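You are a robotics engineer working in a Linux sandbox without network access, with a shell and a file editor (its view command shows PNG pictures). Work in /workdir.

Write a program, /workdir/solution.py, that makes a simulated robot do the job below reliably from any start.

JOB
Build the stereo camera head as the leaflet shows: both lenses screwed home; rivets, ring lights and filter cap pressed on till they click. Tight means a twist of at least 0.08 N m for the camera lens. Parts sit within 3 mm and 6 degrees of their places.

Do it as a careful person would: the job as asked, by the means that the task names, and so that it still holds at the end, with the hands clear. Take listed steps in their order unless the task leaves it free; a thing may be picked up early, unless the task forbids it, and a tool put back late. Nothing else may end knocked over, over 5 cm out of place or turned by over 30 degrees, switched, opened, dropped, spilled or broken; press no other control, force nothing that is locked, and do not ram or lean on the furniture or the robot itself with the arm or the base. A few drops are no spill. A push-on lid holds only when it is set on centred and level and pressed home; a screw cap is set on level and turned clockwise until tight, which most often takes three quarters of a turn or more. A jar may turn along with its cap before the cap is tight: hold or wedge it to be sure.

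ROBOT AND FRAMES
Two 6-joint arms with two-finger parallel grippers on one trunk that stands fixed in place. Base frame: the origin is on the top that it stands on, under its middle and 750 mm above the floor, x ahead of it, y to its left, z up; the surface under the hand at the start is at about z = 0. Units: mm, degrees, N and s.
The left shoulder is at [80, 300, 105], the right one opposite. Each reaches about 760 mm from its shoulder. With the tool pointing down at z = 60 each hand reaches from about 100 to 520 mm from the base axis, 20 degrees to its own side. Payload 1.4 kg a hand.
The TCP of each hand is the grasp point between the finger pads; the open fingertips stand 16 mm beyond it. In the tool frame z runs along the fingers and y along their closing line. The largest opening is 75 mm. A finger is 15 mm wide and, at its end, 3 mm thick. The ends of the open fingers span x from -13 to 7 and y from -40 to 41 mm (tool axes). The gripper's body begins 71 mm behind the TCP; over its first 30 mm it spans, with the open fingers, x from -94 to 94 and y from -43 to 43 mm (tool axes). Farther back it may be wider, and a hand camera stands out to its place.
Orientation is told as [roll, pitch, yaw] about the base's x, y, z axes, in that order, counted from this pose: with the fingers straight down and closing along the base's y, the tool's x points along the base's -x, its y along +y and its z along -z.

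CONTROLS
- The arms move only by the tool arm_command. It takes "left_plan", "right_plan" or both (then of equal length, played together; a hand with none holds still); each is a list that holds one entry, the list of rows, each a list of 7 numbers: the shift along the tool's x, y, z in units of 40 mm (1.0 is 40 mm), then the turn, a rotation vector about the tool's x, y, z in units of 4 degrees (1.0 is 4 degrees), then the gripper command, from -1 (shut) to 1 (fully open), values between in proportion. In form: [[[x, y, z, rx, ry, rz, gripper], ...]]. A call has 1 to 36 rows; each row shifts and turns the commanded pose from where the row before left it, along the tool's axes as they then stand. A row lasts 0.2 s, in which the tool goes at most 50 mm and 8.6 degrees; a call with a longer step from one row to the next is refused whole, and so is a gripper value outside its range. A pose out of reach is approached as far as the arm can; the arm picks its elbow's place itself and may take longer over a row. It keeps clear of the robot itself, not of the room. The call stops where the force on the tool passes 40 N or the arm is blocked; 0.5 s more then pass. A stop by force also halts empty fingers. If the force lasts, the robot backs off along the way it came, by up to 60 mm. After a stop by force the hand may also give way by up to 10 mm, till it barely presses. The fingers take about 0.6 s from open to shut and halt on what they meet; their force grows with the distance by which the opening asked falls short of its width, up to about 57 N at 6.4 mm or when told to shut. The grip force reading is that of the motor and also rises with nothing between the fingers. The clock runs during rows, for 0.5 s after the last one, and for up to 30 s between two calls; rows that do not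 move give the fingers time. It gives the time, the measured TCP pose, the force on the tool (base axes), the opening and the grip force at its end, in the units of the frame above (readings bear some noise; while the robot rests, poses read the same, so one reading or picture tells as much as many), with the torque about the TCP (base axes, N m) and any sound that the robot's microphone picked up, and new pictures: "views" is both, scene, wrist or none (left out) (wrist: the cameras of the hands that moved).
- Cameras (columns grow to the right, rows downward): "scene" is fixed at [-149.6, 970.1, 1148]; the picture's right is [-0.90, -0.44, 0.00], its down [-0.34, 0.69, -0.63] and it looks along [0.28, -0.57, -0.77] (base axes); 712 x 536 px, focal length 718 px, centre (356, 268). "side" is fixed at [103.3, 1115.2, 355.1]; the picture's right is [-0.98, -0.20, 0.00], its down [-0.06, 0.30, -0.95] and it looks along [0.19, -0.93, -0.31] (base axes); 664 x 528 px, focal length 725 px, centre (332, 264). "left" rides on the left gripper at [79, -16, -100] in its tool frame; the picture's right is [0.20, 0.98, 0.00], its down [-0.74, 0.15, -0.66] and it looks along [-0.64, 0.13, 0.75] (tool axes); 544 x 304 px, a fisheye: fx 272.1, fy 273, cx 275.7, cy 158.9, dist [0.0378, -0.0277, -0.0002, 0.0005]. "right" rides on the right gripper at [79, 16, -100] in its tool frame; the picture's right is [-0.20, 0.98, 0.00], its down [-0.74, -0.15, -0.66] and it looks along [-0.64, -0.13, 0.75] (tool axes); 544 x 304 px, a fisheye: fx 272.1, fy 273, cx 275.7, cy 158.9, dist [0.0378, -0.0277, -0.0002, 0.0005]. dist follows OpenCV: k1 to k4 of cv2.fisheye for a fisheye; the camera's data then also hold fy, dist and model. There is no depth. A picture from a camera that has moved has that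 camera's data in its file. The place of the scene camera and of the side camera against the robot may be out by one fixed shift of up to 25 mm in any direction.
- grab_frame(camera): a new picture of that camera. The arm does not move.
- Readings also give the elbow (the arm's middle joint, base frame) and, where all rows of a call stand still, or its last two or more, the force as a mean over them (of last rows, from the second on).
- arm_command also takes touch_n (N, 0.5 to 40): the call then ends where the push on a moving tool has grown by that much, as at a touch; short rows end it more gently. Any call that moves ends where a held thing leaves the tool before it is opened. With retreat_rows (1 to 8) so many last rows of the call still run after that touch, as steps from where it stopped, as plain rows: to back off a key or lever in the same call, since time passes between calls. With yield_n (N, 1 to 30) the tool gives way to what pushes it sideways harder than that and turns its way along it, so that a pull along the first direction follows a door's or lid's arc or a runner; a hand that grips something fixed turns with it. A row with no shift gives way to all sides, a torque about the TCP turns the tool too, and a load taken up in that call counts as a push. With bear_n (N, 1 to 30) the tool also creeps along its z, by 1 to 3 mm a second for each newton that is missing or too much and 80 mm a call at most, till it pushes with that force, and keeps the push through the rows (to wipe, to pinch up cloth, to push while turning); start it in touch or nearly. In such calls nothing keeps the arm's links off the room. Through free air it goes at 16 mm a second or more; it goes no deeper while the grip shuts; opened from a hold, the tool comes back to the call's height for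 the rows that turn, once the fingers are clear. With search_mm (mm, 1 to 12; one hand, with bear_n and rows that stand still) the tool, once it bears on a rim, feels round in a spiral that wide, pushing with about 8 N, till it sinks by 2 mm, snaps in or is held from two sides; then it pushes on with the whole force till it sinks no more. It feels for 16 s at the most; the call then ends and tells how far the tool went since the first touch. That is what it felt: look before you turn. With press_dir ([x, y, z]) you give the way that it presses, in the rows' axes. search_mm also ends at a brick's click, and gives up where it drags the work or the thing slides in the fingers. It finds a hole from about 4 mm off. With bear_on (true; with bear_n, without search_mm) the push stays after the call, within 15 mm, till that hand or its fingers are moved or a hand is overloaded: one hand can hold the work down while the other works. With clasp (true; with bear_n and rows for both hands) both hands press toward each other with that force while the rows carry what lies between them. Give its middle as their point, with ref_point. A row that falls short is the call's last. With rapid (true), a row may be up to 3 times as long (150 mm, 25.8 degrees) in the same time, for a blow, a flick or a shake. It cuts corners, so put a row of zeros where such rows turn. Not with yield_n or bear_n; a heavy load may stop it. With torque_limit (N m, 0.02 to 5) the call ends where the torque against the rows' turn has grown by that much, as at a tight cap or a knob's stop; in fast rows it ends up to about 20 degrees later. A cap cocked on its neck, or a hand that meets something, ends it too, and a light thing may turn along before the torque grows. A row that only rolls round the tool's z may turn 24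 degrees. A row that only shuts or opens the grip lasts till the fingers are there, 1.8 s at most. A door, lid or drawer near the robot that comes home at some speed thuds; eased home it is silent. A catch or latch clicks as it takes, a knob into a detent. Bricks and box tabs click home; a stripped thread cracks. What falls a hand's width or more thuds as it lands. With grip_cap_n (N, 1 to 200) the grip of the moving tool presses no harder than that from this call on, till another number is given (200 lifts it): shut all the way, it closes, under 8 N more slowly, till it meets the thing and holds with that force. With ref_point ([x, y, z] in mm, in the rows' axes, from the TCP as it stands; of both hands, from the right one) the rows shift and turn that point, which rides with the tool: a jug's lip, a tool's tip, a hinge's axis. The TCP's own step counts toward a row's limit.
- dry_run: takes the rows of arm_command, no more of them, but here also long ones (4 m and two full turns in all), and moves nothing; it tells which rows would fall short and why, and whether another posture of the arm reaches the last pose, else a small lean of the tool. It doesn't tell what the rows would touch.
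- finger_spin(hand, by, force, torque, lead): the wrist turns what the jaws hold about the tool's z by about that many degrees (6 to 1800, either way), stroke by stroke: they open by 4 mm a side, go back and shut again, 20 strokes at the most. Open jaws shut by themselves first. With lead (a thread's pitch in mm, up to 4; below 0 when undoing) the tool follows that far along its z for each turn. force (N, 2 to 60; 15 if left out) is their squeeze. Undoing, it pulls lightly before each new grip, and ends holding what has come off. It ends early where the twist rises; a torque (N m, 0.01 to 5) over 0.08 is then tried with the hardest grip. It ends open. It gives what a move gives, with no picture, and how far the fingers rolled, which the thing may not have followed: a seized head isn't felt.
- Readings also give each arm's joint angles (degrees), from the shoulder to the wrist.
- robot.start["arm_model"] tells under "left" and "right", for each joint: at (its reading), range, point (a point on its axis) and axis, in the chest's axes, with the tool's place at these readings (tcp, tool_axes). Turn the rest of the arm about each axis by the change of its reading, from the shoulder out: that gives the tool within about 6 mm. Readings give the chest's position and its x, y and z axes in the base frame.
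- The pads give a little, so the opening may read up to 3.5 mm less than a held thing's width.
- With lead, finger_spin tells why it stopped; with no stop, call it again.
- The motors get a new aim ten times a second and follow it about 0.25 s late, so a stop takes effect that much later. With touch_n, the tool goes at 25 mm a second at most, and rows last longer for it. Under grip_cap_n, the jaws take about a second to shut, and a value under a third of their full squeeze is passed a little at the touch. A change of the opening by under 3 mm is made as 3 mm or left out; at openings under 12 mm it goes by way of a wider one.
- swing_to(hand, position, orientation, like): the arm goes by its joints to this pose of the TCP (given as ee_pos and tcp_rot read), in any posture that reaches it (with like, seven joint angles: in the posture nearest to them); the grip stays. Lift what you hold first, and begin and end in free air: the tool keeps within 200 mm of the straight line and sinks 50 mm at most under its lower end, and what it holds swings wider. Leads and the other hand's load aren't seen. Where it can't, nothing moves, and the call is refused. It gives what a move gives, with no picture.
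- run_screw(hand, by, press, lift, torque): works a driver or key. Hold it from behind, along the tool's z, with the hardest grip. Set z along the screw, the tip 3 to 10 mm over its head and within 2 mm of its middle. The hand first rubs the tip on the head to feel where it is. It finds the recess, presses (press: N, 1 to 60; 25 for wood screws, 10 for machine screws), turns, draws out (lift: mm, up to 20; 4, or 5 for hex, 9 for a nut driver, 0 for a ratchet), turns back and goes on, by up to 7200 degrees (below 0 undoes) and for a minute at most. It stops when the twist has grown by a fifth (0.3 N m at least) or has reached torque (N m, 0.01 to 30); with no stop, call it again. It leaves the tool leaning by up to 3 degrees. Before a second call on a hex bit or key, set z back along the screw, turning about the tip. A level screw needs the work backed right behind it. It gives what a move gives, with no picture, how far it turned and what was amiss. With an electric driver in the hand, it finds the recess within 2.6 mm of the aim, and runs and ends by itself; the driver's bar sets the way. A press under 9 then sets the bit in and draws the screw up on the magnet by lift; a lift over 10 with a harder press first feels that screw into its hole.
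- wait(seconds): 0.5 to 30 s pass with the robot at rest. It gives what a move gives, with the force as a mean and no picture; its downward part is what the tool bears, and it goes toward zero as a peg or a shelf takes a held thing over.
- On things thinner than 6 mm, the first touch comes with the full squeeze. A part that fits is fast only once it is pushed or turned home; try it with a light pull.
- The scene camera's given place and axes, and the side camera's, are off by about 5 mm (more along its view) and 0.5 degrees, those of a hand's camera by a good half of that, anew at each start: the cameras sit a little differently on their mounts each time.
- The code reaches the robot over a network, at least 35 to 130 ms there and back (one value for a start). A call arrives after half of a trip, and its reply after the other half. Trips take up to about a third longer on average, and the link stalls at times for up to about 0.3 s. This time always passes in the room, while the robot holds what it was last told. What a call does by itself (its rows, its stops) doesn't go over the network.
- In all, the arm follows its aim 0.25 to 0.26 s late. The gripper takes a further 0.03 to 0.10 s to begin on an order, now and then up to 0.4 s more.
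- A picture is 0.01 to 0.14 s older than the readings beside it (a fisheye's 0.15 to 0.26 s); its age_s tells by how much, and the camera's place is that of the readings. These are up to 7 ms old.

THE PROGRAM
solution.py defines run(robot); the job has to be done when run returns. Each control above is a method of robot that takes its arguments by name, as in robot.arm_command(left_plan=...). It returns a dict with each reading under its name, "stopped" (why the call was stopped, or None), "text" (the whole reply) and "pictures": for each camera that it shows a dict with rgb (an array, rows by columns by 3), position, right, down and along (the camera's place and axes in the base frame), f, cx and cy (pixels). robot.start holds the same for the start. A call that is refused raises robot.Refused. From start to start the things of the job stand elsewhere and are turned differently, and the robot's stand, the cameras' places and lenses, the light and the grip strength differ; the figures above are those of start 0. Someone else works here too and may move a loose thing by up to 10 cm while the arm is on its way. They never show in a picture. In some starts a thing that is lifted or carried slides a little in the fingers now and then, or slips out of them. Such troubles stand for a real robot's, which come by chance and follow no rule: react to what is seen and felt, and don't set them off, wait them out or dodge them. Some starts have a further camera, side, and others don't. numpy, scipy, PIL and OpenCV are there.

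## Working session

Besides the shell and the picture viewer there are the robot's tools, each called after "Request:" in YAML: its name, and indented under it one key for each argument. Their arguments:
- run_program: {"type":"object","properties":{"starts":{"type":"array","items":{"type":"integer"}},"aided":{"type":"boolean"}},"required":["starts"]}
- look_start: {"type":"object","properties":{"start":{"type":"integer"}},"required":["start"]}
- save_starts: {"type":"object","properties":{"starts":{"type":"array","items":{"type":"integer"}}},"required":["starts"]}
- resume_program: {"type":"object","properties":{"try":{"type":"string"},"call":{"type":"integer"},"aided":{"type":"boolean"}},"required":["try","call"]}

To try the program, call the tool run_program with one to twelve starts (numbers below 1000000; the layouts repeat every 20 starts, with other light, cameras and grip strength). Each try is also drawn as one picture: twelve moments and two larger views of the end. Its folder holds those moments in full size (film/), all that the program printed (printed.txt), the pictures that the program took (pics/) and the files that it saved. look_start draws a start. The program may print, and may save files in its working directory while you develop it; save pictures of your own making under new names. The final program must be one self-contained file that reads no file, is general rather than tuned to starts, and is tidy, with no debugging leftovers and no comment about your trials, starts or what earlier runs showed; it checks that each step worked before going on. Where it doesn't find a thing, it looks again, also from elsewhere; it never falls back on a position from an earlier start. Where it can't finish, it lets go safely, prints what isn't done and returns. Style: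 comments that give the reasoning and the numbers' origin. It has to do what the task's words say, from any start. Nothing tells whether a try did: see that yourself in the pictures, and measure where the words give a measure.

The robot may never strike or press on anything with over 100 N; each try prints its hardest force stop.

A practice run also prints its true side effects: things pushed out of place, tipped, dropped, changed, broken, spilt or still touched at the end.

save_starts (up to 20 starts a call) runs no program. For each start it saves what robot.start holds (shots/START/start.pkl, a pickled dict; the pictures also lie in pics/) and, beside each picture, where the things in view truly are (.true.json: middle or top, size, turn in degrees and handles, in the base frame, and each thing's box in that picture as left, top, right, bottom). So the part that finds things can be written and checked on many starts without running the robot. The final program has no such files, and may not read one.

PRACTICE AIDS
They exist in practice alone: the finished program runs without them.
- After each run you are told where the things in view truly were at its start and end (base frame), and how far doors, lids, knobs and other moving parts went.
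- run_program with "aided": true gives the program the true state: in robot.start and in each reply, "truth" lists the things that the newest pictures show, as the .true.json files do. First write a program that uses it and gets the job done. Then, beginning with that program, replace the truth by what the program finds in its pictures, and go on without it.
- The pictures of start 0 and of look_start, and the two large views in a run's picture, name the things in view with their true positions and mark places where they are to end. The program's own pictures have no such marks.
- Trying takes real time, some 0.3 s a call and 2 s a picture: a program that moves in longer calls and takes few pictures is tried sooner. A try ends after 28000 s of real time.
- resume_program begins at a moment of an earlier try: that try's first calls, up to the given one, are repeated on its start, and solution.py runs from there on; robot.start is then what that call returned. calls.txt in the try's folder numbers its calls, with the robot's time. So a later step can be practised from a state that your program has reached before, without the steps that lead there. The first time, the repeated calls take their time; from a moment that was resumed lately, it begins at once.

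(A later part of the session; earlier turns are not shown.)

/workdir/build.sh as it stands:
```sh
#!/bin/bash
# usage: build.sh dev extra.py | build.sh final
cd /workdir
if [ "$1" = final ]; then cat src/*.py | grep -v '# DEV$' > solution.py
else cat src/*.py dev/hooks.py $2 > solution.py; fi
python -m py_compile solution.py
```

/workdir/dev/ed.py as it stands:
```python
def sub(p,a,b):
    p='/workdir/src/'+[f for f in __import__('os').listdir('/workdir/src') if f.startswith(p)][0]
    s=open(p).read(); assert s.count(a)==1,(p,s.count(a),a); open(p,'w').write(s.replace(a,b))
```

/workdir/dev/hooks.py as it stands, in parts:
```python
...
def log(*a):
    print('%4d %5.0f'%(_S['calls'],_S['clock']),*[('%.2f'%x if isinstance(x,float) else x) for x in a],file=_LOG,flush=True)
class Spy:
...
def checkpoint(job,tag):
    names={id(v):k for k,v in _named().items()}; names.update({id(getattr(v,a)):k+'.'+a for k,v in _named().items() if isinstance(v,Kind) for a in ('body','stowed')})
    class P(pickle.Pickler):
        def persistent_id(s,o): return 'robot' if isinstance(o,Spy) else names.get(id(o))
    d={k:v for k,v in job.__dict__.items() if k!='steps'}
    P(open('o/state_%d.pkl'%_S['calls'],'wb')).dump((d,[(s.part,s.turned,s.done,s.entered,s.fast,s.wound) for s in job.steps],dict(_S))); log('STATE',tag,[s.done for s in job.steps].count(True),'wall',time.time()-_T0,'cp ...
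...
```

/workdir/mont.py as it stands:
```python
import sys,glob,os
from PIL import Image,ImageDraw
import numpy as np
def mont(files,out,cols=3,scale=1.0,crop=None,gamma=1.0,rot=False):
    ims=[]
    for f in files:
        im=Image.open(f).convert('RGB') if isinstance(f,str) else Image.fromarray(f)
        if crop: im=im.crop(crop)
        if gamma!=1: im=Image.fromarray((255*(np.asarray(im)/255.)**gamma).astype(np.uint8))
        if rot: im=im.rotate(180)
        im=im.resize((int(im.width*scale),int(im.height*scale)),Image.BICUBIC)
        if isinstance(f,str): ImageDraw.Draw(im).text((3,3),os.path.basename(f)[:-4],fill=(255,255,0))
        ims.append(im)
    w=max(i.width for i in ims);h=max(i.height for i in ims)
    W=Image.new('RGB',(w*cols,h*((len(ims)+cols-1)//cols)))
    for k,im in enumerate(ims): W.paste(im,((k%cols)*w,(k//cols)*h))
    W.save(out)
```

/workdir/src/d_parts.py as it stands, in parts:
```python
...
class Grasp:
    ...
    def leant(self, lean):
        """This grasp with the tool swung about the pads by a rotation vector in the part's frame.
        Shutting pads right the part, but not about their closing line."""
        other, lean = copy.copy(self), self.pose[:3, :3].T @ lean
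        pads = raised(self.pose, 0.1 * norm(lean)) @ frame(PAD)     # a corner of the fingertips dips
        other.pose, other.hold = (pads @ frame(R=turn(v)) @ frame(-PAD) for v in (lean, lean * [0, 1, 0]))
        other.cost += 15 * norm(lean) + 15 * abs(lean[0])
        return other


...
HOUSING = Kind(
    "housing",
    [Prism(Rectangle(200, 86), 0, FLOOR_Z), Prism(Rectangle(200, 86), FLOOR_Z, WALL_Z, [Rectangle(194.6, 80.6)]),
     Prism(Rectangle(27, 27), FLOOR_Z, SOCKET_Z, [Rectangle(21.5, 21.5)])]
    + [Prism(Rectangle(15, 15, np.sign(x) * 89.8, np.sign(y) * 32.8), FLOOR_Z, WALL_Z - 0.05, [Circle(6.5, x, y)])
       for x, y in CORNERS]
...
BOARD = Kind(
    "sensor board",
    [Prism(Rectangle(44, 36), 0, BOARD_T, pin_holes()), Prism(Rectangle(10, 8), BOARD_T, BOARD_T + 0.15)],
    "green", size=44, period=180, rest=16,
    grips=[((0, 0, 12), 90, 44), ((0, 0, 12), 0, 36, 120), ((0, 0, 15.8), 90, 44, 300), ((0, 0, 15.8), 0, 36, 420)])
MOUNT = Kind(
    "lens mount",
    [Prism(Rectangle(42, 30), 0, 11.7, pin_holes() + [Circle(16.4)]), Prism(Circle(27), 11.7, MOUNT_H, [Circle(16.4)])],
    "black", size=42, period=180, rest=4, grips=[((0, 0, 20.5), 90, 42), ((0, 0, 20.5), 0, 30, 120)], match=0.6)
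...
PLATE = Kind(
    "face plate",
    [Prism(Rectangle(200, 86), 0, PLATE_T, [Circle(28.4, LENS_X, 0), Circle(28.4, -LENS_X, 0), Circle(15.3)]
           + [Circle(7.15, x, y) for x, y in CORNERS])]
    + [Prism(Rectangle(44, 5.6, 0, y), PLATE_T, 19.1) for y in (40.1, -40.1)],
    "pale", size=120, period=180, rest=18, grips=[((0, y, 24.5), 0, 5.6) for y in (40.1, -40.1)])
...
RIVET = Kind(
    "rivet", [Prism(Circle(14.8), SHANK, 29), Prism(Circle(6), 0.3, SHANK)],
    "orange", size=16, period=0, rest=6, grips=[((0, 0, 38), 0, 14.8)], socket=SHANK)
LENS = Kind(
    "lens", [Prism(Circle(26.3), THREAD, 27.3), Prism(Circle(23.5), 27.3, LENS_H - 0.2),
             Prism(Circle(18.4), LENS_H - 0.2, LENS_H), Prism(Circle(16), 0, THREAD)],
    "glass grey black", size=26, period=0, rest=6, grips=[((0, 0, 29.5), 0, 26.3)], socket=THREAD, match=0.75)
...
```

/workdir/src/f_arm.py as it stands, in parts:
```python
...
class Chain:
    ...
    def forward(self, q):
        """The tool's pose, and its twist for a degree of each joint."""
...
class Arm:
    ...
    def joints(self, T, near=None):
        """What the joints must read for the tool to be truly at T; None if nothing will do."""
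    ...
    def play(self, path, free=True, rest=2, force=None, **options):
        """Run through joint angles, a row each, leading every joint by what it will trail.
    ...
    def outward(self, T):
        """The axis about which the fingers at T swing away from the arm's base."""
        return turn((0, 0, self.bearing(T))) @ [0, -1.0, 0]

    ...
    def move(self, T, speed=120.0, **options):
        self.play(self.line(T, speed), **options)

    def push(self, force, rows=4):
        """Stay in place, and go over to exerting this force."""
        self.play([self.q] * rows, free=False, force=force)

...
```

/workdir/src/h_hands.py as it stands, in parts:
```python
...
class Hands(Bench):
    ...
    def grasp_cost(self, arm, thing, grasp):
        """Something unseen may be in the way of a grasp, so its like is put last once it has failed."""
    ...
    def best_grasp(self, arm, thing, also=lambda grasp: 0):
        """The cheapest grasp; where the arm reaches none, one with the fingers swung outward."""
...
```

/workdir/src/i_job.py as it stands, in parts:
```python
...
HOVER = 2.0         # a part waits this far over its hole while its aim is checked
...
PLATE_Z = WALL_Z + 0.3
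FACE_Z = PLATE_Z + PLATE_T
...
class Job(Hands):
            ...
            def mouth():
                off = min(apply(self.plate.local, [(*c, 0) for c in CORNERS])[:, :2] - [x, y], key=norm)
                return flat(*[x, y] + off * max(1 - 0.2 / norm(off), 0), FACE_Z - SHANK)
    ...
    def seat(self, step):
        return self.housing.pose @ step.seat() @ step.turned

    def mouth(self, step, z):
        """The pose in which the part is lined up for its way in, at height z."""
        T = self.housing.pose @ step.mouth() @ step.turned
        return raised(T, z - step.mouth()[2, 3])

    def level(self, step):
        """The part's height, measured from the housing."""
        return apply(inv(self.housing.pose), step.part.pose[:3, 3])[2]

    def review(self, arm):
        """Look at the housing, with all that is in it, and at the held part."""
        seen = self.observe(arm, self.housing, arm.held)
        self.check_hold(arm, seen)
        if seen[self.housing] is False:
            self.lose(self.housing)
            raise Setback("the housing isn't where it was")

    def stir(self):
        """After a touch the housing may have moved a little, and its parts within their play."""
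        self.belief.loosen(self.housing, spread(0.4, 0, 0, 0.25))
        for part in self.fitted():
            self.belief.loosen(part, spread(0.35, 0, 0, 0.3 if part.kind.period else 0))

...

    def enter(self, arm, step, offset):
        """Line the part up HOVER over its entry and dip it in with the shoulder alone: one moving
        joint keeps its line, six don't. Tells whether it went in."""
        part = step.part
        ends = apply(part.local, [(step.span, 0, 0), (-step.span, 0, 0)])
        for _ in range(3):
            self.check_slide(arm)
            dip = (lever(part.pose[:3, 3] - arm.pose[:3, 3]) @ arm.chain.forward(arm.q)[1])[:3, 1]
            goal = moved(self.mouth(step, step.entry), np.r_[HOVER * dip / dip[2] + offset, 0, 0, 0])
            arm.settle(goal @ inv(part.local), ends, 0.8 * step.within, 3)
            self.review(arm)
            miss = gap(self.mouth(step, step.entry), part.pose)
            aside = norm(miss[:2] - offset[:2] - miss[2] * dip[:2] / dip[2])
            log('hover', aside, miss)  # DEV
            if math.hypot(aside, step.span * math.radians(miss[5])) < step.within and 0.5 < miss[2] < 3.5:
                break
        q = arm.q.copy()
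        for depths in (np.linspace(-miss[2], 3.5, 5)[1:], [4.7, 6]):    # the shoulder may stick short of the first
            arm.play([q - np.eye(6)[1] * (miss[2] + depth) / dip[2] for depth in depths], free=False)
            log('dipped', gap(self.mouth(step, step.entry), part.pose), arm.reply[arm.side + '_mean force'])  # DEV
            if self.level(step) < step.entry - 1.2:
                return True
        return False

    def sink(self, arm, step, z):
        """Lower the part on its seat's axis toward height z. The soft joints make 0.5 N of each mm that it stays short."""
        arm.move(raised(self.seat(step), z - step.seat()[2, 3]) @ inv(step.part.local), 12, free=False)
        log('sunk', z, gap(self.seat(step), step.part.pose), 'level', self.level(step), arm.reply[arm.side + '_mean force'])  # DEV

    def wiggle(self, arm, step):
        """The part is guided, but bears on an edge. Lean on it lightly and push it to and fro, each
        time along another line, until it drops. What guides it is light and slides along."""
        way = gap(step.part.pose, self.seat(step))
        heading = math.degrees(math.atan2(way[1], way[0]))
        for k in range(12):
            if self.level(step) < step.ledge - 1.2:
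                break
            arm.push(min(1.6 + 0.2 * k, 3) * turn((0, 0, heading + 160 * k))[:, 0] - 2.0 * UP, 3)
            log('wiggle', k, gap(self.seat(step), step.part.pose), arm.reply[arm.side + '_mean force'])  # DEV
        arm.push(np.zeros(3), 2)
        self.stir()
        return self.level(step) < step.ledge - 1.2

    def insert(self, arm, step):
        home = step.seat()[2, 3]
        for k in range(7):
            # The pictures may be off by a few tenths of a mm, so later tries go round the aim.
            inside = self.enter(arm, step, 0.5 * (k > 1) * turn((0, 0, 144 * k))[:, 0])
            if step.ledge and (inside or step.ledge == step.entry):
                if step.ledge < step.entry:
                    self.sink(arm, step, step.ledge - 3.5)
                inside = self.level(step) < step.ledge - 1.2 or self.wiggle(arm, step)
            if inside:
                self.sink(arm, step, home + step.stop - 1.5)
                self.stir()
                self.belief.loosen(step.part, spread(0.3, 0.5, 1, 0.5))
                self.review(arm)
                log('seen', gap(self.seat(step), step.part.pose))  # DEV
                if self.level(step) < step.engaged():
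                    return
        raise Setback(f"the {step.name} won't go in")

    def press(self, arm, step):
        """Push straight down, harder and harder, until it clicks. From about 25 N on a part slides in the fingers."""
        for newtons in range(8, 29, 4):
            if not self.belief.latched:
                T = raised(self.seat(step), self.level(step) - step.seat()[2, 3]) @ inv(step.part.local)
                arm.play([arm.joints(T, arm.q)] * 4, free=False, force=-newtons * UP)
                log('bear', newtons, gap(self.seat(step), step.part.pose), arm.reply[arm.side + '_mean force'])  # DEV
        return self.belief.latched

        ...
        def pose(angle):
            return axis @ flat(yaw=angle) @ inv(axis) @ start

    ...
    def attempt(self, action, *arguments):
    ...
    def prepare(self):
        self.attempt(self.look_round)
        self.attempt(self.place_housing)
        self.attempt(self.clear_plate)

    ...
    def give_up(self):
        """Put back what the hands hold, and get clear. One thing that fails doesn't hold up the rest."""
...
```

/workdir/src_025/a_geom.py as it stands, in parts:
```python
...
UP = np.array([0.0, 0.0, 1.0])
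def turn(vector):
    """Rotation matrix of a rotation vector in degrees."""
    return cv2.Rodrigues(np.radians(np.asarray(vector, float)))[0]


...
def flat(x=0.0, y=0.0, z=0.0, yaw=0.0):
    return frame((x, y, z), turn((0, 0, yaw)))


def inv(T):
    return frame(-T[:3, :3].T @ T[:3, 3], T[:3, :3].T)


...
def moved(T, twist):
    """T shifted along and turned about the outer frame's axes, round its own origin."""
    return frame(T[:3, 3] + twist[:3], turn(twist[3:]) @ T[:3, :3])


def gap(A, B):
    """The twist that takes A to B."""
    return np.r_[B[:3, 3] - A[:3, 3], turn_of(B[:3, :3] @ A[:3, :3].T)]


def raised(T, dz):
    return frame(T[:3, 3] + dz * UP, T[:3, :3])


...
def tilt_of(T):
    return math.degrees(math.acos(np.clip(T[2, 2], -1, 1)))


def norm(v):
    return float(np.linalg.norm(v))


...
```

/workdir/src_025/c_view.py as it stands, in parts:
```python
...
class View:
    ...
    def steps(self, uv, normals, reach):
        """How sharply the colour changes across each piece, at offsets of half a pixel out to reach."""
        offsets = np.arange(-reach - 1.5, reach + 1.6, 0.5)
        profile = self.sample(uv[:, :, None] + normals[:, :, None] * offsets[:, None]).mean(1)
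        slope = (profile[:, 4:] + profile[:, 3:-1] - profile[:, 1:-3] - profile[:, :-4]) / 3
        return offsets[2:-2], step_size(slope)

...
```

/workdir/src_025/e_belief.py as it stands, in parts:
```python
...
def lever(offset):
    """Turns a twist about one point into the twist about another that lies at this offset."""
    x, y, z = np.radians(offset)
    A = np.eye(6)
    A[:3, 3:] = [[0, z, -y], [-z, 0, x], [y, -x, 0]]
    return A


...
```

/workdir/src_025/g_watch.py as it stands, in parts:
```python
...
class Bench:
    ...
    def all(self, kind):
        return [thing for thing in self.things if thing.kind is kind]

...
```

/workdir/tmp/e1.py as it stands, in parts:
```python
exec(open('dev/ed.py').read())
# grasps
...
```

```bash
cd /workdir; grep -v -E ' share |head pan' runs/027_start44/log.txt | cut -c1-150 | head -230
```

```text
 305   494 hover 0.17 [-0.1   0.29  1.15  0.03 -0.08 -0.  ]
 306   496 dipped [-0.58  0.38 -2.83 -0.48  0.08 -0.01] [0.3, -0.34, 0.52]
 307   498 sunk 36.50 [-0.08  1.29 11.24  0.23 -0.06 -0.21] level 41.04 [0.04, 2.15, 3.98]
 308   499  lifted [ 0.18 -0.16 12.09 -0.07 -0.09 -0.3 ] 41.89 [-0.2, -0.27, -0.41]
 309   500  across [ 0.51 -0.28 12.3  -0.07  0.03 -0.01] 42.10 [-0.28, 0.06, -0.62]
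 310   502 hop 0 [ 0.75 -1.28  7.78 -1.07 -0.05  0.1 ] 37.58 [-0.08, -0.56, -0.33]
 311   504 sunk 30.30 [ 0.14 -0.45  1.4  -0.06 -0.17  0.1 ] level 31.20 [0.39, 1.34, 0.36]
 312   504 seen [-0.36 -0.65  1.46 -0.18 -0.11  0.44]
 312   504 IN
 314   508 spoilt [ 1.65  0.54 13.9   0.01 -0.   -0.07] 43.71
 317   510 PLATE OFF [-0.15 -0.16]
 320   516 hover 1.36 [ 1.15 -0.31  3.02  0.09  0.26 -0.  ]
 323   522 hover 0.16 [-0.07  0.58  2.38  0.05 -0.05 -0.  ]
 324   524 dipped [ 0.29 -0.92 -5.34 -1.44 -0.37 -0.28] [0.16, -0.74, -0.2]
 325   526 sunk 36.50 [-0.55 -0.3   5.91 -0.36  0.01 -0.1 ] level 35.70 [0.62, 1.62, -0.15]
 326   527 sunk 30.30 [-0.04 -0.69  2.27 -0.15 -0.07 -0.2 ] level 32.07 [0.57, 0.61, 0.5]
 327   527 seen [-0.37 -0.77  2.48 -0.4  -0.07 -0.06]
 327   527 IN 0 16.70
 329   531 spoilt [-1.74  1.44 13.69 -0.1  -0.05  0.14] 43.49
 332   534 PLATE OFF [-0.76 -0.03]
 336   542 hover 0.13 [-0.09  0.25  1.96 -0.09 -0.08 -0.29]
 337   544 dipped [-0.07 -0.78 -3.98 -0.88 -0.14 -0.18] [0.21, -0.74, 0.11]
 338   546 sunk 36.50 [ 0.51 -0.5   6.59 -0.17 -0.28 -0.08] level 36.39 [-0.16, 1.47, -0.01]
 339   548 sunk 30.30 [ 0.41 -0.89  1.88  0.03 -0.16 -0.19] level 31.68 [0.35, -0.65, 0.45]
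 340   548 seen [-0.31 -0.74  2.37 -0.4  -0.13 -0.06]
 340   548 IN 1 13.80
 342   552 spoilt [-0.66 -0.61 13.11  0.2  -0.18  0.04] 42.91
 345   554 PLATE OFF [-0.79 -1.86]
 349   563 hover 1.16 [-0.98 -0.53  0.49 -0.25  0.32  0.15]
 353   571 hover 0.36 [-0.3   0.66  2.62 -0.25 -0.01 -0.04]
 354   574 dipped [ 0.19  0.35 -2.23 -1.05 -0.17 -0.03] [0.11, -0.11, 0.46]
 355   575 sunk 36.50 [ 0.62 -0.97  5.86 -0.34 -0.22 -0.23] level 35.66 [0.29, 1.23, 0.05]
 356   577 sunk 30.30 [ 0.02 -0.57  1.31  0.06 -0.18 -0.03] level 31.11 [0.4, 1.57, 2.07]
 357   577 seen [-0.26 -0.95  1.27 -0.12 -0.24  0.18]
 357   577 IN 2 22.30
 359   581 spoilt [ 2.22 -0.54 13.03 -0.12 -0.13  0.18] 42.84
 362   584 PLATE OFF [-0.08 -0.78]
 364   587 hover 1.67 [ 1.2  -0.7   3.25  0.01 -0.03  0.15]
 368   595 hover 0.37 [-0.12  0.7   1.86  0.07  0.03  0.03]
 369   597 dipped [-0.44 -0.75 -6.43 -1.35  0.01 -0.36] [0.12, -1.19, -0.26]
 370   599 sunk 36.50 [ 0.12 -0.26  5.49 -0.43 -0.12 -0.26] level 35.29 [0.06, 1.91, 0.19]
 371   600 sunk 30.30 [-0.32 -0.76  1.94 -0.03 -0.09 -0.17] level 31.73 [0.19, 1.22, 1.53]
 372   600 seen [-0.24 -0.97  1.43 -0.35 -0.05 -0.12]
 372   600 IN 3 16.70
 374   604 spoilt [-0.57  1.2  14.14 -0.06  0.18  0.06] 43.94
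 377   607 PLATE OFF [-0.12 -0.05]
 379   610 hover 0.79 [-0.11 -0.35  2.72 -0.05  0.16 -0.13]
 381   613 hover 0.21 [-0.12  0.53  1.99 -0.    0.07 -0.01]
 382   616 dipped [-0.07 -0.11 -2.71 -0.5  -0.08 -0.4 ] [-0.07, -0.1, 0.18]
 383   617 sunk 36.50 [ 0.28 -0.29  6.17 -0.29 -0.15 -0.1 ] level 35.97 [0.16, 0.68, 0.64]
 384   619 sunk 30.30 [-0.34 -0.75  1.38 -0.19 -0.15 -0.1 ] level 31.17 [0.58, 0.67, 1.36]
 385   619 seen [-0.3  -0.94  1.82 -0.58 -0.07 -0.02]
 385   619 IN 4 11.70
 387   623 spoilt [-2.43 -1.81 13.52 -0.19  0.05  0.07] 43.30
 390   625 PLATE OFF [-1.46 -1.55]
 393   631 hover 0.33 [-0.11  0.1   2.47 -0.12 -0.32  0.01]
 394   633 dipped [ 0.06 -1.11 -0.52 -0.62 -0.36 -0.29] [0.21, 0.23, 4.2]
 395   635 dipped [-0.03 -1.26 -0.51 -0.72 -0.37 -0.19] [-0.2, -1.66, 2.73]
 397   637 hover 0.08 [-0.01  0.6   3.13  0.14  0.07 -0.11]
 398   640 dipped [-0.36 -0.62 -0.52 -0.57  0.11 -0.2 ] [0.14, 0.18, 5.14]
 399   641 dipped [-0.3  -0.67 -0.55 -0.87  0.19 -0.21] [-0.02, -0.5, 4.84]
 403   645 hover 0.15 [ 0.07 -0.09  2.23  0.12  0.1  -0.07]
 404   648 dipped [-0.28 -1.43 -4.23 -1.08  0.01  0.04] [0.05, -0.58, 2.24]
 405   649 sunk 36.50 [-0.41 -2.18 11.68 -0.57 -0.05 -0.16] level 41.47 [-0.34, 1.34, 5.84]
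 406   650  lifted [-0.63 -3.02 12.   -0.67 -0.06 -0.16] 41.79 [-0.08, -0.4, -0.43]
 407   652  across [ 0.28  1.57 13.99  0.24 -0.19 -0.16] 43.80 [-0.02, -0.14, -0.18]
 408   654 hop 0 [ 0.46  1.93 11.52 -0.36 -0.14 -0.26] 41.33 [-0.63, -1.83, 2.27]
 409   655  lifted [ 0.67  2.19 13.61 -0.36 -0.14 -0.26] 43.42 [-0.15, -1.34, -0.74]
 410   656  across [ 0.37  1.82 12.25  0.03  0.01  0.03] 42.06 [-0.21, 2.02, 0.74]
 411   658 hop 1 [-0.15  2.17 11.49 -0.07  0.1   0.03] 41.29 [-0.39, -0.61, 4.46]
 412   659  lifted [-0.22  1.73 11.91 -0.18  0.19  0.02] 41.72 [0.12, -0.26, 0.15]
 413   660  across [ 0.11  0.09 13.14  0.13  0.01 -0.07] 42.94 [0.08, 1.4, 0.17]
 414   662 hop 2 [ 0.36 -1.96  6.74 -1.27  0.01  0.04] 36.53 [0.11, 0.08, 0.6]
 415   664 sunk 30.30 [ 0.66 -1.23  1.6  -0.47 -0.03 -0.06] level 31.40 [0.28, 1.33, 1.02]
 416   664 seen [-0.31 -1.21  1.62 -0.56 -0.02  0.21]
 416   664 IN 5 38.20
 418   668 spoilt [ 0.71 -1.96 13.71 -0.08  0.32 -0.11] 43.50
 421   670 PLATE OFF [-0.47 -1.22]
 425   679 hover 2.81 [ 1.26 -2.21  1.94 -0.43  0.17 -0.25]
 427   682 hover 0.35 [-0.13  0.16  2.3   0.12 -0.08 -0.1 ]
 428   684 dipped [-0.01 -0.31 -5.26 -1.07 -0.27  0.02] [0.21, -0.76, 0.33]
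 429   685 sunk 36.50 [ 0.79  0.27  8.56 -0.57 -0.23 -0.29] level 38.36 [0.39, 1.15, -0.01]
 430   687 sunk 30.30 [ 0.43 -0.49  1.74 -0.27 -0.21 -0.19] level 31.54 [0.37, 0.74, 0.34]
 431   687 seen [-0.22 -0.95  1.7  -0.6  -0.32  0.07]
 431   687 IN 6 16.80
 433   691 spoilt [ 1.42  1.43 15.89 -0.22  0.01 -0.25] 45.70
 436   694 PLATE OFF [-0.32 -0.29]
 440   702 hover 0.50 [ 0.52  0.26  2.46  0.17  0.14 -0.07]
 442   705 hover 0.25 [ 0.01  0.78  2.68 -0.07 -0.02 -0.11]
 443   708 dipped [-0.02 -0.29 -4.46 -1.27 -0.01 -0.1 ] [0.24, -0.18, 0.11]
 444   709 sunk 36.50 [ 0.1  -0.15  6.65 -0.16 -0.13 -0.2 ] level 36.45 [0.26, 1.77, 0.03]
 445   711 sunk 30.30 [ 0.07 -0.87  2.87 -0.16 -0.13 -0.1 ] level 32.67 [0.42, 0.67, 0.59]
 446   711 seen [-0.2  -1.06  2.97 -0.45 -0.11  0.02]
 446   711 IN 7 17.10
 448   715 spoilt [-1.78  0.25 12.82  0.14  0.03  0.11] 42.61
 451   718 PLATE OFF [-0.77 -0.34]
 455   726 hover 0.36 [-0.27  0.01  1.35 -0.13  0.27  0.05]
 456   728 dipped [-0.21 -1.63 -4.15 -1.12  0.1   0.16] [0.39, -0.65, 0.45]
 457   730 sunk 36.50 [ 0.51 -0.65  7.02 -0.49 -0.37 -0.22] level 36.82 [0.35, 1.26, 0.12]
 458   731 sunk 30.30 [ 0.41 -0.87  2.2  -0.2  -0.24 -0.23] level 32.00 [0.42, 1.47, 1.17]
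 459   731 seen [-0.21 -0.87  1.93 -0.5  -0.29 -0.01]
 459   731 IN 8 13.80
 461   736 spoilt [-0.7  -2.68 13.17 -0.23  0.13 -0.13] 42.96
 464   738 PLATE OFF [-0.89 -2.76]
 468   746 hover 1.63 [ 1.27 -0.85  1.2   0.01  0.1  -0.41]
 471   752 hover 0.31 [-0.19  0.15  1.8  -0.03 -0.05 -0.02]
 472   754 dipped [-0.06 -0.61 -3.01 -0.93 -0.12 -0.01] [0.3, 0.16, 0.48]
 473   756 sunk 36.50 [ 0.01 -2.31 11.77 -0.73 -0.1  -0.11] level 41.56 [0.0, 1.33, 6.25]
 474   757  lifted [-0.98 -3.37 12.3  -0.93 -0.12 -0.01] 42.09 [0.12, -0.45, -0.13]
 475   759  across [ 0.17 -2.46 12.27 -0.64  0.11 -0.13] 42.06 [-0.46, -0.16, -0.54]
 476   761 hop 0 [-0.11 -2.45 11.81 -0.84  0.1  -0.12] 41.60 [-0.28, -1.16, 3.27]
 477   762  lifted [ 0.03 -2.26 13.49 -0.74  0.21 -0.13] 43.28 [-0.34, -0.33, -0.38]
 478   763  across [-0.18  0.28 13.17 -0.23  0.04 -0.02] 42.97 [0.02, 0.53, 0.09]
 479   765 hop 1 [ 0.64 -1.48  7.03 -1.43  0.06 -0.12] 36.83 [-0.14, -0.63, -0.16]
 480   767 sunk 30.30 [ 0.15 -1.02  1.82 -0.22 -0.16 -0.01] level 31.61 [0.36, 1.31, 1.39]
 481   767     stray 0.61 [ 0.67  1.06 -0.47  0.12 -0.09 -0.74]
 481   767 seen [-0.32 -2.94  2.   -0.49 -0.14  0.81]
 481   767 IN 9 28.50
```

```bash
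cd /workdir && cat > tmp/e2.py <<'E'
exec(open('dev/ed.py').read())
sub('i_','''    def enter(self, arm, step, offset):
        """Line the part up HOVER over its entry and dip it in with the shoulder alone: one moving
        joint keeps its line, six don't. Tells whether it went in."""
''','''    def enter(self, arm, step, offset):
        """Line the part up HOVER over its entry and dip it in. Tells whether it went in."""
''')
sub('i_','''            dip = (lever(part.pose[:3, 3] - arm.pose[:3, 3]) @ arm.chain.forward(arm.q)[1])[:3, 1]
            goal = moved(self.mouth(step, step.entry), np.r_[HOVER * dip / dip[2] + offset, 0, 0, 0])
''','''            goal = moved(self.mouth(step, step.entry), np.r_[HOVER * arm.dip_line()[0] + offset, 0, 0, 0])
''')
sub('i_','''            aside = norm(miss[:2] - offset[:2] - miss[2] * dip[:2] / dip[2])
''','''            aside = norm((miss[:3] - offset - miss[2] * arm.dip_line()[0])[:2])
''')
sub('i_','''        q = arm.q.copy()
        for depths in (np.linspace(-miss[2], 3.5, 5)[1:], [4.7, 6]):    # the shoulder may stick short of the first
            arm.play([q - np.eye(6)[1] * (miss[2] + depth) / dip[2] for depth in depths], free=False)
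            log('dipped', gap(self.mouth(step, step.entry), part.pose), arm.reply[arm.side + '_mean force'])  # DEV
            if self.level(step) < step.entry - 1.2:
                return True
        return False
''','''        return self.dip(arm, step, step.entry)

    def dip(self, arm, step, edge):
        """Lower the part past an edge with the shoulder alone: one moving joint keeps its line, six don't.
        The shoulder may stick some 2 mm short, so the aim then goes deeper. Tells whether it got past."""
        q, above, shoulder = arm.q.copy(), self.level(step) - edge, arm.dip_line()[1]
        for depths in (np.linspace(0, above + 3.5, 5)[1:], above + np.array([4.7, 6])):
            arm.play([q - depth * shoulder for depth in depths], free=False)
            log('dipped', gap(self.mouth(step, edge), step.part.pose), arm.reply[arm.side + '_mean force'])  # DEV
            if self.past(step, edge):
                return True
        return False
''')
sub('f_','''    def push(self, force, rows=4):''','''    def dip_line(self):
        """How the held part and the joints go when the shoulder alone raises it by a mm."""
        way = (lever(self.held.pose[:3, 3] - self.pose[:3, 3]) @ self.chain.forward(self.q)[1])[:3, 1]
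        return way / way[2], np.eye(6)[1] / way[2]

    def push(self, force, rows=4):''')
sub('i_','''    def review(self, arm):''','''    def past(self, step, edge):
        return self.level(step) < edge - 1.2

    def review(self, arm):''')
sub('i_','''            if self.level(step) < step.ledge - 1.2:
                break
            arm.push(''','''            if self.past(step, step.ledge):
                break
            arm.push(''')
sub('i_','''        arm.push(np.zeros(3), 2)
        self.stir()
        return self.level(step) < step.ledge - 1.2

''','''        arm.push(np.zeros(3), 2)

    def hop(self, arm, step):
        """A rivet is through the plate, but stands beside the hole under it. Sliding would drag the
        housing round, so it hops: up by less than the plate is thick, across with the plate in tow, and down."""
        height = min(self.level(step), PLATE_Z) + 1.3
        for k in range(8):
            spot = 0.35 * math.sqrt(k) * turn((0, 0, 137 * k))[:, 0] + 1.3 * arm.dip_line()[0] * [1, 1, 0]
            arm.move(raised(arm.pose, height - self.level(step)), 12, free=False)
            arm.move(moved(self.over_seat(step, height), np.r_[spot, 0, 0, 0]), 12, free=False)
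            log('hop', k, gap(self.seat(step), step.part.pose), self.level(step))  # DEV
            if self.dip(arm, step, step.ledge) or self.level(step) > FACE_Z - 1.5:      # in, or out on the plate
                break

''')
sub('i_','''                inside = self.level(step) < step.ledge - 1.2 or self.wiggle(arm, step)
''','''                if not self.past(step, step.ledge):
                    (self.hop if step.kind is RIVET else self.wiggle)(arm, step)
                    self.stir()
                inside = self.past(step, step.ledge)
''')
sub('i_','''        arm.move(raised(self.seat(step), z - step.seat()[2, 3]) @ inv(step.part.local), 12, free=False)
''','''        arm.move(self.over_seat(step, z), 12, free=False)
''')
sub('i_','''                T = raised(self.seat(step), self.level(step) - step.seat()[2, 3]) @ inv(step.part.local)
                arm.play([arm.joints(T, arm.q)] * 4, free=False, force=-newtons * UP)
''','''                q = arm.joints(self.over_seat(step, self.level(step)), arm.q)
                arm.play([q] * 4, free=False, force=-newtons * UP)
''')
sub('i_','''    def level(self, step):''','''    def over_seat(self, step, z):
        """The tool's pose that has the part on its seat's axis at height z."""
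        return raised(self.seat(step), z - step.seat()[2, 3]) @ inv(step.part.local)

    def level(self, step):''')
E
python tmp/e2.py && sed -n '/def enter/,/def screw/p' src/i_job.py
```

```text
    def enter(self, arm, step, offset):
        """Line the part up HOVER over its entry and dip it in. Tells whether it went in."""
        part = step.part
        ends = apply(part.local, [(step.span, 0, 0), (-step.span, 0, 0)])
        for _ in range(3):
            self.check_slide(arm)
            goal = moved(self.mouth(step, step.entry), np.r_[HOVER * arm.dip_line()[0] + offset, 0, 0, 0])
            arm.settle(goal @ inv(part.local), ends, 0.8 * step.within, 3)
            self.review(arm)
            miss = gap(self.mouth(step, step.entry), part.pose)
            aside = norm((miss[:3] - offset - miss[2] * arm.dip_line()[0])[:2])
            log('hover', aside, miss)  # DEV
            if math.hypot(aside, step.span * math.radians(miss[5])) < step.within and 0.5 < miss[2] < 3.5:
                break
        return self.dip(arm, step, step.entry)

    def dip(self, arm, step, edge):
        """Lower the part past an edge with the shoulder alone: one moving joint keeps its line, six don't.
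        The shoulder may stick some 2 mm short, so the aim then goes deeper. Tells whether it got past."""
        q, above, shoulder = arm.q.copy(), self.level(step) - edge, arm.dip_line()[1]
        for depths in (np.linspace(0, above + 3.5, 5)[1:], above + np.array([4.7, 6])):
            arm.play([q - depth * shoulder for depth in depths], free=False)
            log('dipped', gap(self.mouth(step, edge), step.part.pose), arm.reply[arm.side + '_mean force'])  # DEV
            if self.past(step, edge):
                return True
        return False

    def sink(self, arm, step, z):
        """Lower the part on its seat's axis toward height z. The soft joints make 0.5 N of each mm that it stays short."""
        arm.move(self.over_seat(step, z), 12, free=False)
        log('sunk', z, gap(self.seat(step), step.part.pose), 'level', self.level(step), arm.reply[arm.side + '_mean force'])  # DEV

    def wiggle(self, arm, step):
        """The part is guided, but bears on an edge. Lean on it lightly and push it to and fro, each
        time along another line, until it drops. What guides it is light and slides along."""
        way = gap(step.part.pose, self.seat(step))
        heading = math.degrees(math.atan2(way[1], way[0]))
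        for k in range(12):
            if self.past(step, step.ledge):
                break
            arm.push(min(1.6 + 0.2 * k, 3) * turn((0, 0, heading + 160 * k))[:, 0] - 2.0 * UP, 3)
            log('wiggle', k, gap(self.seat(step), step.part.pose), arm.reply[arm.side + '_mean force'])  # DEV
        arm.push(np.zeros(3), 2)

    def hop(self, arm, step):
        """A rivet is through the plate, but stands beside the hole under it. Sliding would drag the
        housing round, so it hops: up by less than the plate is thick, across with the plate in tow, and down."""
        height = min(self.level(step), PLATE_Z) + 1.3
        for k in range(8):
            spot = 0.35 * math.sqrt(k) * turn((0, 0, 137 * k))[:, 0] + 1.3 * arm.dip_line()[0] * [1, 1, 0]
            arm.move(raised(arm.pose, height - self.level(step)), 12, free=False)
            arm.move(moved(self.over_seat(step, height), np.r_[spot, 0, 0, 0]), 12, free=False)
            log('hop', k, gap(self.seat(step), step.part.pose), self.level(step))  # DEV
            if self.dip(arm, step, step.ledge) or self.level(step) > FACE_Z - 1.5:      # in, or out on the plate
                break

    def insert(self, arm, step):
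        home = step.seat()[2, 3]
        for k in range(7):
            # The pictures may be off by a few tenths of a mm, so later tries go round the aim.
            inside = self.enter(arm, step, 0.5 * (k > 1) * turn((0, 0, 144 * k))[:, 0])
            if step.ledge and (inside or step.ledge == step.entry):
                if step.ledge < step.entry:
                    self.sink(arm, step, step.ledge - 3.5)
                if not self.past(step, step.ledge):
                    (self.hop if step.kind is RIVET else self.wiggle)(arm, step)
                    self.stir()
                inside = self.past(step, step.ledge)
            if inside:
                self.sink(arm, step, home + step.stop - 1.5)
                self.stir()
                self.belief.loosen(step.part, spread(0.3, 0.5, 1, 0.5))
                self.review(arm)
                log('seen', gap(self.seat(step), step.part.pose))  # DEV
                if self.level(step) < step.engaged():
                    return
        raise Setback(f"the {step.name} won't go in")

    def press(self, arm, step):
        """Push straight down, harder and harder, until it clicks. From about 25 N on a part slides in the fingers."""
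        for newtons in range(8, 29, 4):
            if not self.belief.latched:
                q = arm.joints(self.over_seat(step, self.level(step)), arm.q)
                arm.play([q] * 4, free=False, force=-newtons * UP)
                log('bear', newtons, gap(self.seat(step), step.part.pose), arm.reply[arm.side + '_mean force'])  # DEV
        return self.belief.latched

    def screw(self, arm, step):
```

```bash
cd /workdir && for s in 52 54 50 43; do echo == $s; grep -v -E ' share |head pan' runs/025_start$s/log.txt | awk '/STATE over 5/{p=1} p{print} /PLACED face/{if(p)exit}' | cut -c1-130 | head -40; done
```

```text
== 52
 265   421 STATE over 5 wall 1088.40 cpu 27.72
 269   429 hover 1.17 [-0.93 -0.64  6.7  -0.62  0.05 -0.19]
 273   437 hover 0.31 [ 0.04 -0.67  6.75 -0.26 -0.3   0.14]
 277   445 hover 1.30 [-0.94 -1.25  6.93 -0.38  0.02 -0.01]
 278   448 dipped [-0.98 -1.42  6.49 -0.22  0.29  0.28] [0.21, -0.52, 7.7]
 279   449 wiggle 0 [-0.18 -0.41 19.32  0.09  0.33  0.28] [-0.03, -1.81, 6.68]
 280   451 wiggle 1 [-2.2  -2.94 19.18 -0.44  0.73  0.48] [0.81, 1.02, 5.18]
 281   452 wiggle 2 [ 0.64 -0.44 18.98  0.13  0.52  0.87] [-1.12, -0.44, 5.6]
 282   454 wiggle 3 [-3.41 -2.61 19.06 -0.33  1.29  1.17] [1.81, -0.24, 6.28]
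 283   455 wiggle 4 [ 0.53 -1.44 18.58 -0.23  0.76  1.68] [-0.78, 0.15, 6.43]
 284   457 wiggle 5 [-7.2   4.59 15.6   1.21  2.52  1.95] [1.3, -0.42, 4.33]
 285   458 wiggle 6 [-3.21  1.77 14.51  0.39  1.95  2.36] [-1.19, 1.8, 5.69]
 286   460 wiggle 7 [-5.75  6.05 15.45  1.25  2.82  2.55] [0.77, -1.35, 5.28]
 287   462 wiggle 8 [-4.32  2.19 14.72  0.33  2.86  2.95] [-0.11, 0.93, 5.91]
 288   463 wiggle 9 [-2.85  6.45 15.02  1.15  2.94  3.05] [-0.06, -1.71, 5.91]
 289   465 wiggle 10 [-4.62  2.7  14.66  0.39  3.25  3.34] [1.3, 0.17, 5.81]
 290   466 wiggle 11 [-0.89  5.28 14.5   0.81  2.79  3.55] [-0.93, -2.07, 6.18]
 293   470 hover 0.41 [ 0.03  0.16  1.76  0.02  0.26 -0.46]
 294   472 dipped [-0.5   0.13  1.41  0.08  0.55 -0.26] [-0.12, -0.02, 5.98]
 295   474 wiggle 0 [ 0.16  0.52 13.84  0.28  0.51 -0.01] [-0.52, -0.79, 5.64]
 296   476 wiggle 1 [-2.05 -1.71 13.72 -0.05  0.86  0.3 ] [1.13, -0.18, 6.06]
 297   477 wiggle 2 [ 1.07 -0.08 13.62  0.18  0.51  0.49] [-0.79, -0.59, 5.55]
 298   479 wiggle 3 [-3.12 -0.88 13.97  0.12  1.22  0.59] [1.42, 0.72, 5.22]
 299   480 wiggle 4 [ 0.7  -0.47 13.7   0.2   0.6   0.89] [-1.06, 0.04, 6.58]
 300   482 wiggle 5 [-3.23  0.89 14.05  0.58  1.53  1.08] [1.9, -1.52, 5.84]
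 301   483 wiggle 6 [ 0.5  -0.88 13.51  0.06  0.92  1.39] [-0.38, 1.84, 6.1]
 302   485 wiggle 7 [-1.91  4.16 10.08  1.35  1.91  1.48] [0.7, -2.42, 0.8]
 304   488 sunk 40.80 [ 0.12  0.41  1.92 -0.02 -0.06  0.2 ] level 44.23 [0.37, -0.62, 2.38]
 305   488 seen [0.93 0.78 1.44 0.15 0.12 0.14]
 309   493 PLACED face plate True [ 0.5  -0.39  0.51 -0.29 -0.17  0.03] 42.81
== 54
 289   455 STATE over 5 wall 1146.32 cpu 27.53
 293   464 hover 0.85 [-0.85 -0.12 -0.2   0.36  0.11 -0.18]
 297   472 hover 0.68 [-0.31 -0.25  3.23  0.49 -0.23  0.04]
 298   474 dipped [-1.5  -0.53  0.56  0.97  0.39  0.34] [0.17, 0.3, 2.87]
 299   476 wiggle 0 [-0.33 -0.2  12.64  1.08  0.2   1.06] [-0.51, -0.43, 2.85]
 300   477 wiggle 1 [-2.98 -1.51 12.63  0.75  0.99  1.45] [1.51, -0.27, 2.13]
 301   479 wiggle 2 [-0.62 -1.07 12.53  0.77  0.59  1.66] [0.05, -0.58, 5.01]
 302   480 wiggle 3 [-3.35 -0.17 12.87  0.94  1.3   1.75] [2.09, -0.27, 2.99]
 303   482 wiggle 4 [-1.12 -2.37 12.22  0.45  0.98  2.16] [-1.0, 1.95, 2.75]
 304   484 wiggle 5 [-2.54  1.4  12.84  1.32  1.51  2.25] [1.44, -1.76, 3.34]
 305   485 wiggle 6 [-2.33 -4.14 11.64  0.01  1.76  2.56] [0.09, 1.73, 3.45]
 306   487 wiggle 7 [-1.59  1.54 12.07  1.2   1.81  2.75] [-0.03, -1.27, 3.32]
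 307   488 wiggle 8 [-3.38 -5.62 11.77 -0.45  2.53  3.27] [1.69, 0.92, 2.81]
 308   490 wiggle 9 [-0.22 -2.41 10.94 -0.04  2.15  3.66] [-0.74, -0.42, 3.39]
 313   499 hover 0.68 [-0.26 -0.19 -3.1   0.62  0.23 -0.52]
 317   507 hover 0.50 [-0.08 -0.77  2.4   0.07 -0.06  0.17]
 318   510 dipped [-0.9   0.56 -4.11  1.04  0.68  0.57] [-0.2, 0.17, -0.48]
 319   512 sunk 40.80 [-0.81  0.07  0.67 -0.02 -0.06  0.55] level 42.96 [0.89, -2.26, 1.37]
 320   512 seen [-0.89  0.44  0.32  0.04 -0.08  0.82]
 324   516 PLACED face plate True [-0.88  0.56 -0.1   0.36  0.12  0.82] 42.20
== 50
 291   454 STATE over 5 wall 1170.40 cpu 29.13
 295   462 hover 1.56 [ 0.9   1.18  1.37 -0.07  0.04  0.12]
 297   466 hover 0.87 [ 0.93 -0.07  2.32  0.1  -0.11 -0.02]
 300   471 hover 0.12 [ 0.11 -0.04  1.28  0.01  0.4   0.05]
 301   473 dipped [ 0.11 -0.25  0.98  0.15  0.37 -0.06] [0.76, 0.24, 1.43]
 302   475 wiggle 0 [-1.74  0.08 12.96  0.43  0.67 -0.25] [1.45, 0.8, 1.33]
 303   476 wiggle 1 [ 1.85 -2.41 13.08  0.16 -0.18 -0.88] [-0.73, 1.02, 2.53]
 304   478 wiggle 2 [-1.85  1.61 13.86  1.17  0.47 -1.09] [1.53, -1.86, 1.95]
 305   480 wiggle 3 [ 2.21 -5.35 13.06 -0.05 -0.4  -1.59] [-0.38, 1.93, 1.08]
 306   481 wiggle 4 [ 0.82  4.45 12.91  2.53 -0.16 -1.76] [0.18, -1.25, 0.29]
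 307   483 wiggle 5 [-0.54 -2.09 11.58  1.47 -0.37 -2.14] [0.77, 1.15, 1.2]
 308   484 wiggle 6 [ 3.52  3.83 10.95  3.01 -0.91 -2.2 ] [-0.58, -1.84, 0.39]
 310   488 sunk 40.80 [ 2.83  2.19  9.85 -0.16 -1.52 -0.45] level 52.20 [-0.36, -2.68, 4.44]
 311   488 seen [ 1.11  1.82 10.21  0.19 -1.3  -0.38]
 313   491 hover 0.50 [ 0.49  0.05  1.66  0.2  -0.26 -0.27]
 314   493 dipped [-0.06  2.11 -1.85  1.12 -0.02 -0.29] [-0.31, 1.92, -1.53]
 315   495 sunk 40.80 [-0.01  0.83  0.58 -0.05 -0.43 -0.43] level 42.88 [0.1, -0.4, -0.1]
 316   495 seen [-0.28  0.77 -0.05 -0.05 -0.4  -0.32]
 320   500 PLACED face plate True [-0.15 -0.68 -0.12  0.1   0.05 -0.28] 42.18
== 43
 319   485 STATE over 5 wall 1197.33 cpu 34.85
 323   493 hover 0.70 [ 0.62 -0.61  1.52  0.03 -0.18 -0.25]
 327   501 hover 2.24 [-1.56  0.12  6.36 -0.16 -0.01 -0.21]
 331   510 hover 1.11 [ 0.08  0.95  1.41  0.19 -0.36  0.02]
 332   512 dipped [ 0.08  0.55  1.07  0.51 -0.35  0.03] [-0.85, 1.56, 2.67]
 333   514 wiggle 0 [-0.91  0.14 13.48  0.79  0.08 -0.05] [0.56, 1.62, 3.76]
 334   515 wiggle 1 [2.13 2.31 3.37 2.31 0.01 0.29] [0.18, 0.19, 0.15]
 336   518 sunk 40.80 [ 0.18 -1.87  1.27 -0.35 -0.03  0.22] level 43.56 [1.17, -0.88, 0.88]
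 337   518 seen [-0.24 -2.01  0.52 -0.28 -0.01 -0.01]
 341   523 PLACED face plate True [-0.58 -1.47  0.12 -0.5   0.19 -0.21] 42.42
```

```bash
cd /workdir && cat > tmp/e3.py <<'E'
exec(open('dev/ed.py').read())
sub('i_','''        way = gap(step.part.pose, self.seat(step))
        heading = math.degrees(math.atan2(way[1], way[0]))
        for k in range(12):
            if self.past(step, step.ledge):
                break
            arm.push(min(1.6 + 0.2 * k, 3) * turn((0, 0, heading + 160 * k))[:, 0] - 2.0 * UP, 3)
''','''        for k in range(12):
            if self.past(step, step.ledge):
                break
            q = arm.joints(self.mouth(step, self.level(step)) @ inv(step.part.local), arm.q)
            arm.play([q] * 3, free=False, force=0.85 * math.sqrt(k) * turn((0, 0, 160 * k))[:, 0] - 2.0 * UP)
''')
E
python tmp/e3.py && cat > dev/t10.py <<'E'
exec(open('/workdir/dev/common.py').read())
def log(*a): print(*a)
class R:
    start=pickle.load(open('/workdir/shots/5/start.pkl','rb'))
j=Job(R()); arm=j.arms[0]
for kind in (PLATE,MOUNT,LENS,BOARD):
  t=j.all(kind)[0]; t.known=True
  for r in (430,480,520,560,600):
    for yaw in (0,45,90):
        t.local=flat(80+r*math.cos(0.7),300+r*math.sin(0.7),kind.rest,40+yaw)
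        try:
            t0=time.time(); lg=log; log=lambda *a:0; g=j.best_grasp(arm,t); log=lg
            print(kind.name,r,yaw,'lean',round(180-tilt_of(g.pose),1),'hold',round(180-tilt_of(g.hold),1),'cost',round(j.grasp_cost(arm,t,g)),'%.1fs'%(time.time()-t0))
        except Setback as e: log=lg; print(kind.name,r,yaw,e)
  t.known=False
E
python dev/t10.py
```

```text
face plate 430 0 lean 5.0 hold 5.0 cost 79 0.1s
face plate 430 45 lean 0.0 hold 0.0 cost 21 0.0s
face plate 430 90 lean 0.0 hold 0.0 cost 44 0.0s
face plate 480 0 lean 10.0 hold 10.0 cost 180 0.1s
face plate 480 45 lean 5.0 hold 3.4 cost 151 0.1s
face plate 480 90 lean 0.0 hold 0.0 cost 44 0.0s
face plate 520 0 lean 20.0 hold 20.0 cost 308 0.2s
face plate 520 45 lean 10.0 hold 6.9 cost 291 0.2s
face plate 520 90 lean 5.0 hold 0.1 cost 194 0.2s
face plate 560 0 the face plate is out of reach
face plate 560 45 lean 20.0 hold 13.8 cost 537 0.2s
face plate 560 90 lean 10.0 hold 0.2 cost 344 0.2s
face plate 600 0 the face plate is out of reach
face plate 600 45 the face plate is out of reach
face plate 600 90 lean 20.0 hold 0.4 cost 644 0.3s
lens mount 430 0 lean 0.0 hold 0.0 cost 71 0.0s
lens mount 430 45 lean 0.0 hold 0.0 cost 22 0.0s
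lens mount 430 90 lean 0.0 hold 0.0 cost 1 0.0s
lens mount 480 0 lean 0.0 hold 0.0 cost 79 0.0s
lens mount 480 45 lean 10.0 hold 7.2 cost 275 0.1s
lens mount 480 90 lean 0.0 hold 0.0 cost 199 0.0s
lens mount 520 0 lean 10.0 hold 0.2 cost 344 0.2s
lens mount 520 45 lean 15.0 hold 10.8 cost 402 0.2s
lens mount 520 90 lean 20.0 hold 20.0 cost 307 0.2s
lens mount 560 0 lean 20.0 hold 0.4 cost 644 0.2s
lens mount 560 45 the lens mount is out of reach
lens mount 560 90 lean 20.0 hold 0.4 cost 764 0.2s
lens mount 600 0 the lens mount is out of reach
lens mount 600 45 the lens mount is out of reach
lens mount 600 90 the lens mount is out of reach
lens 430 0 lean 0.0 hold 0.0 cost 19 0.1s
lens 430 45 lean 0.0 hold 0.0 cost 17 0.1s
lens 430 90 lean 0.0 hold 0.0 cost 16 0.1s
lens 480 0 lean 0.0 hold 0.0 cost 74 0.1s
lens 480 45 lean 0.0 hold 0.0 cost 57 0.1s
lens 480 90 lean 0.0 hold 0.0 cost 54 0.1s
lens 520 0 lean 5.0 hold 2.4 cost 220 0.6s
lens 520 45 lean 5.0 hold 2.0 cost 217 0.7s
lens 520 90 lean 5.0 hold 1.8 cost 241 0.7s
lens 560 0 lean 15.0 hold 2.9 cost 497 0.9s
lens 560 45 lean 15.0 hold 6.1 cost 488 0.9s
lens 560 90 lean 15.0 hold 5.4 cost 491 1.0s
lens 600 0 the lens is out of reach
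lens 600 45 the lens is out of reach
lens 600 90 the lens is out of reach
sensor board 430 0 lean 0.0 hold 0.0 cost 69 0.0s
sensor board 430 45 lean 0.0 hold 0.0 cost 22 0.0s
sensor board 430 90 lean 0.0 hold 0.0 cost 1 0.0s
sensor board 480 0 lean 0.0 hold 0.0 cost 96 0.1s
sensor board 480 45 lean 10.0 hold 7.2 cost 275 0.2s
sensor board 480 90 lean 0.0 hold 0.0 cost 216 0.1s
sensor board 520 0 lean 10.0 hold 0.2 cost 344 0.3s
sensor board 520 45 lean 15.0 hold 10.8 cost 402 0.3s
sensor board 520 90 lean 20.0 hold 20.0 cost 307 0.3s
sensor board 560 0 lean 20.0 hold 0.4 cost 644 0.5s
sensor board 560 45 the sensor board is out of reach
sensor board 560 90 lean 20.0 hold 0.4 cost 764 0.5s
sensor board 600 0 the sensor board is out of reach
sensor board 600 45 the sensor board is out of reach
sensor board 600 90 the sensor board is out of reach
```

```bash
cd /workdir && python - <<'E'
exec(open('dev/ed.py').read())
sub('d_','15 * norm(lean) + 15 * abs(lean[0])','15 * norm(lean) + 40 * abs(lean[0])')
E
cat > dev/x11.py <<'E'
class X(Job):
    def best_grasp(s,arm,thing,also=lambda g:0):
        if thing.kind is HOUSING or thing.failed: return Job.best_grasp(s,arm,thing,also)
        axis = thing.pose[:3, :3].T @ arm.outward(thing.pose)
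        g=min([g.leant(12*axis) for g in thing.kind.grasps],key=lambda g:s.grasp_cost(arm,thing,g)+also(g))
        log('LEANT grasp',thing.kind.name,180-tilt_of(g.pose),180-tilt_of(g.hold)); return g
def run(robot):
    robot=Spy(robot); job=X(robot)
    try:
        job.prepare(); job.begun=True
        for step in job.steps[:7]:
            checkpoint(job,'before'); job.attempt(job.fit,step)
        log('ALL DONE')
    except Setback as why:
        log(traceback.format_exc()); print('Giving up:',why); job.give_up()
    except Exception: log(traceback.format_exc()); print('CRASH')
E
./build.sh dev dev/x11.py
```

```text
(no output)
```

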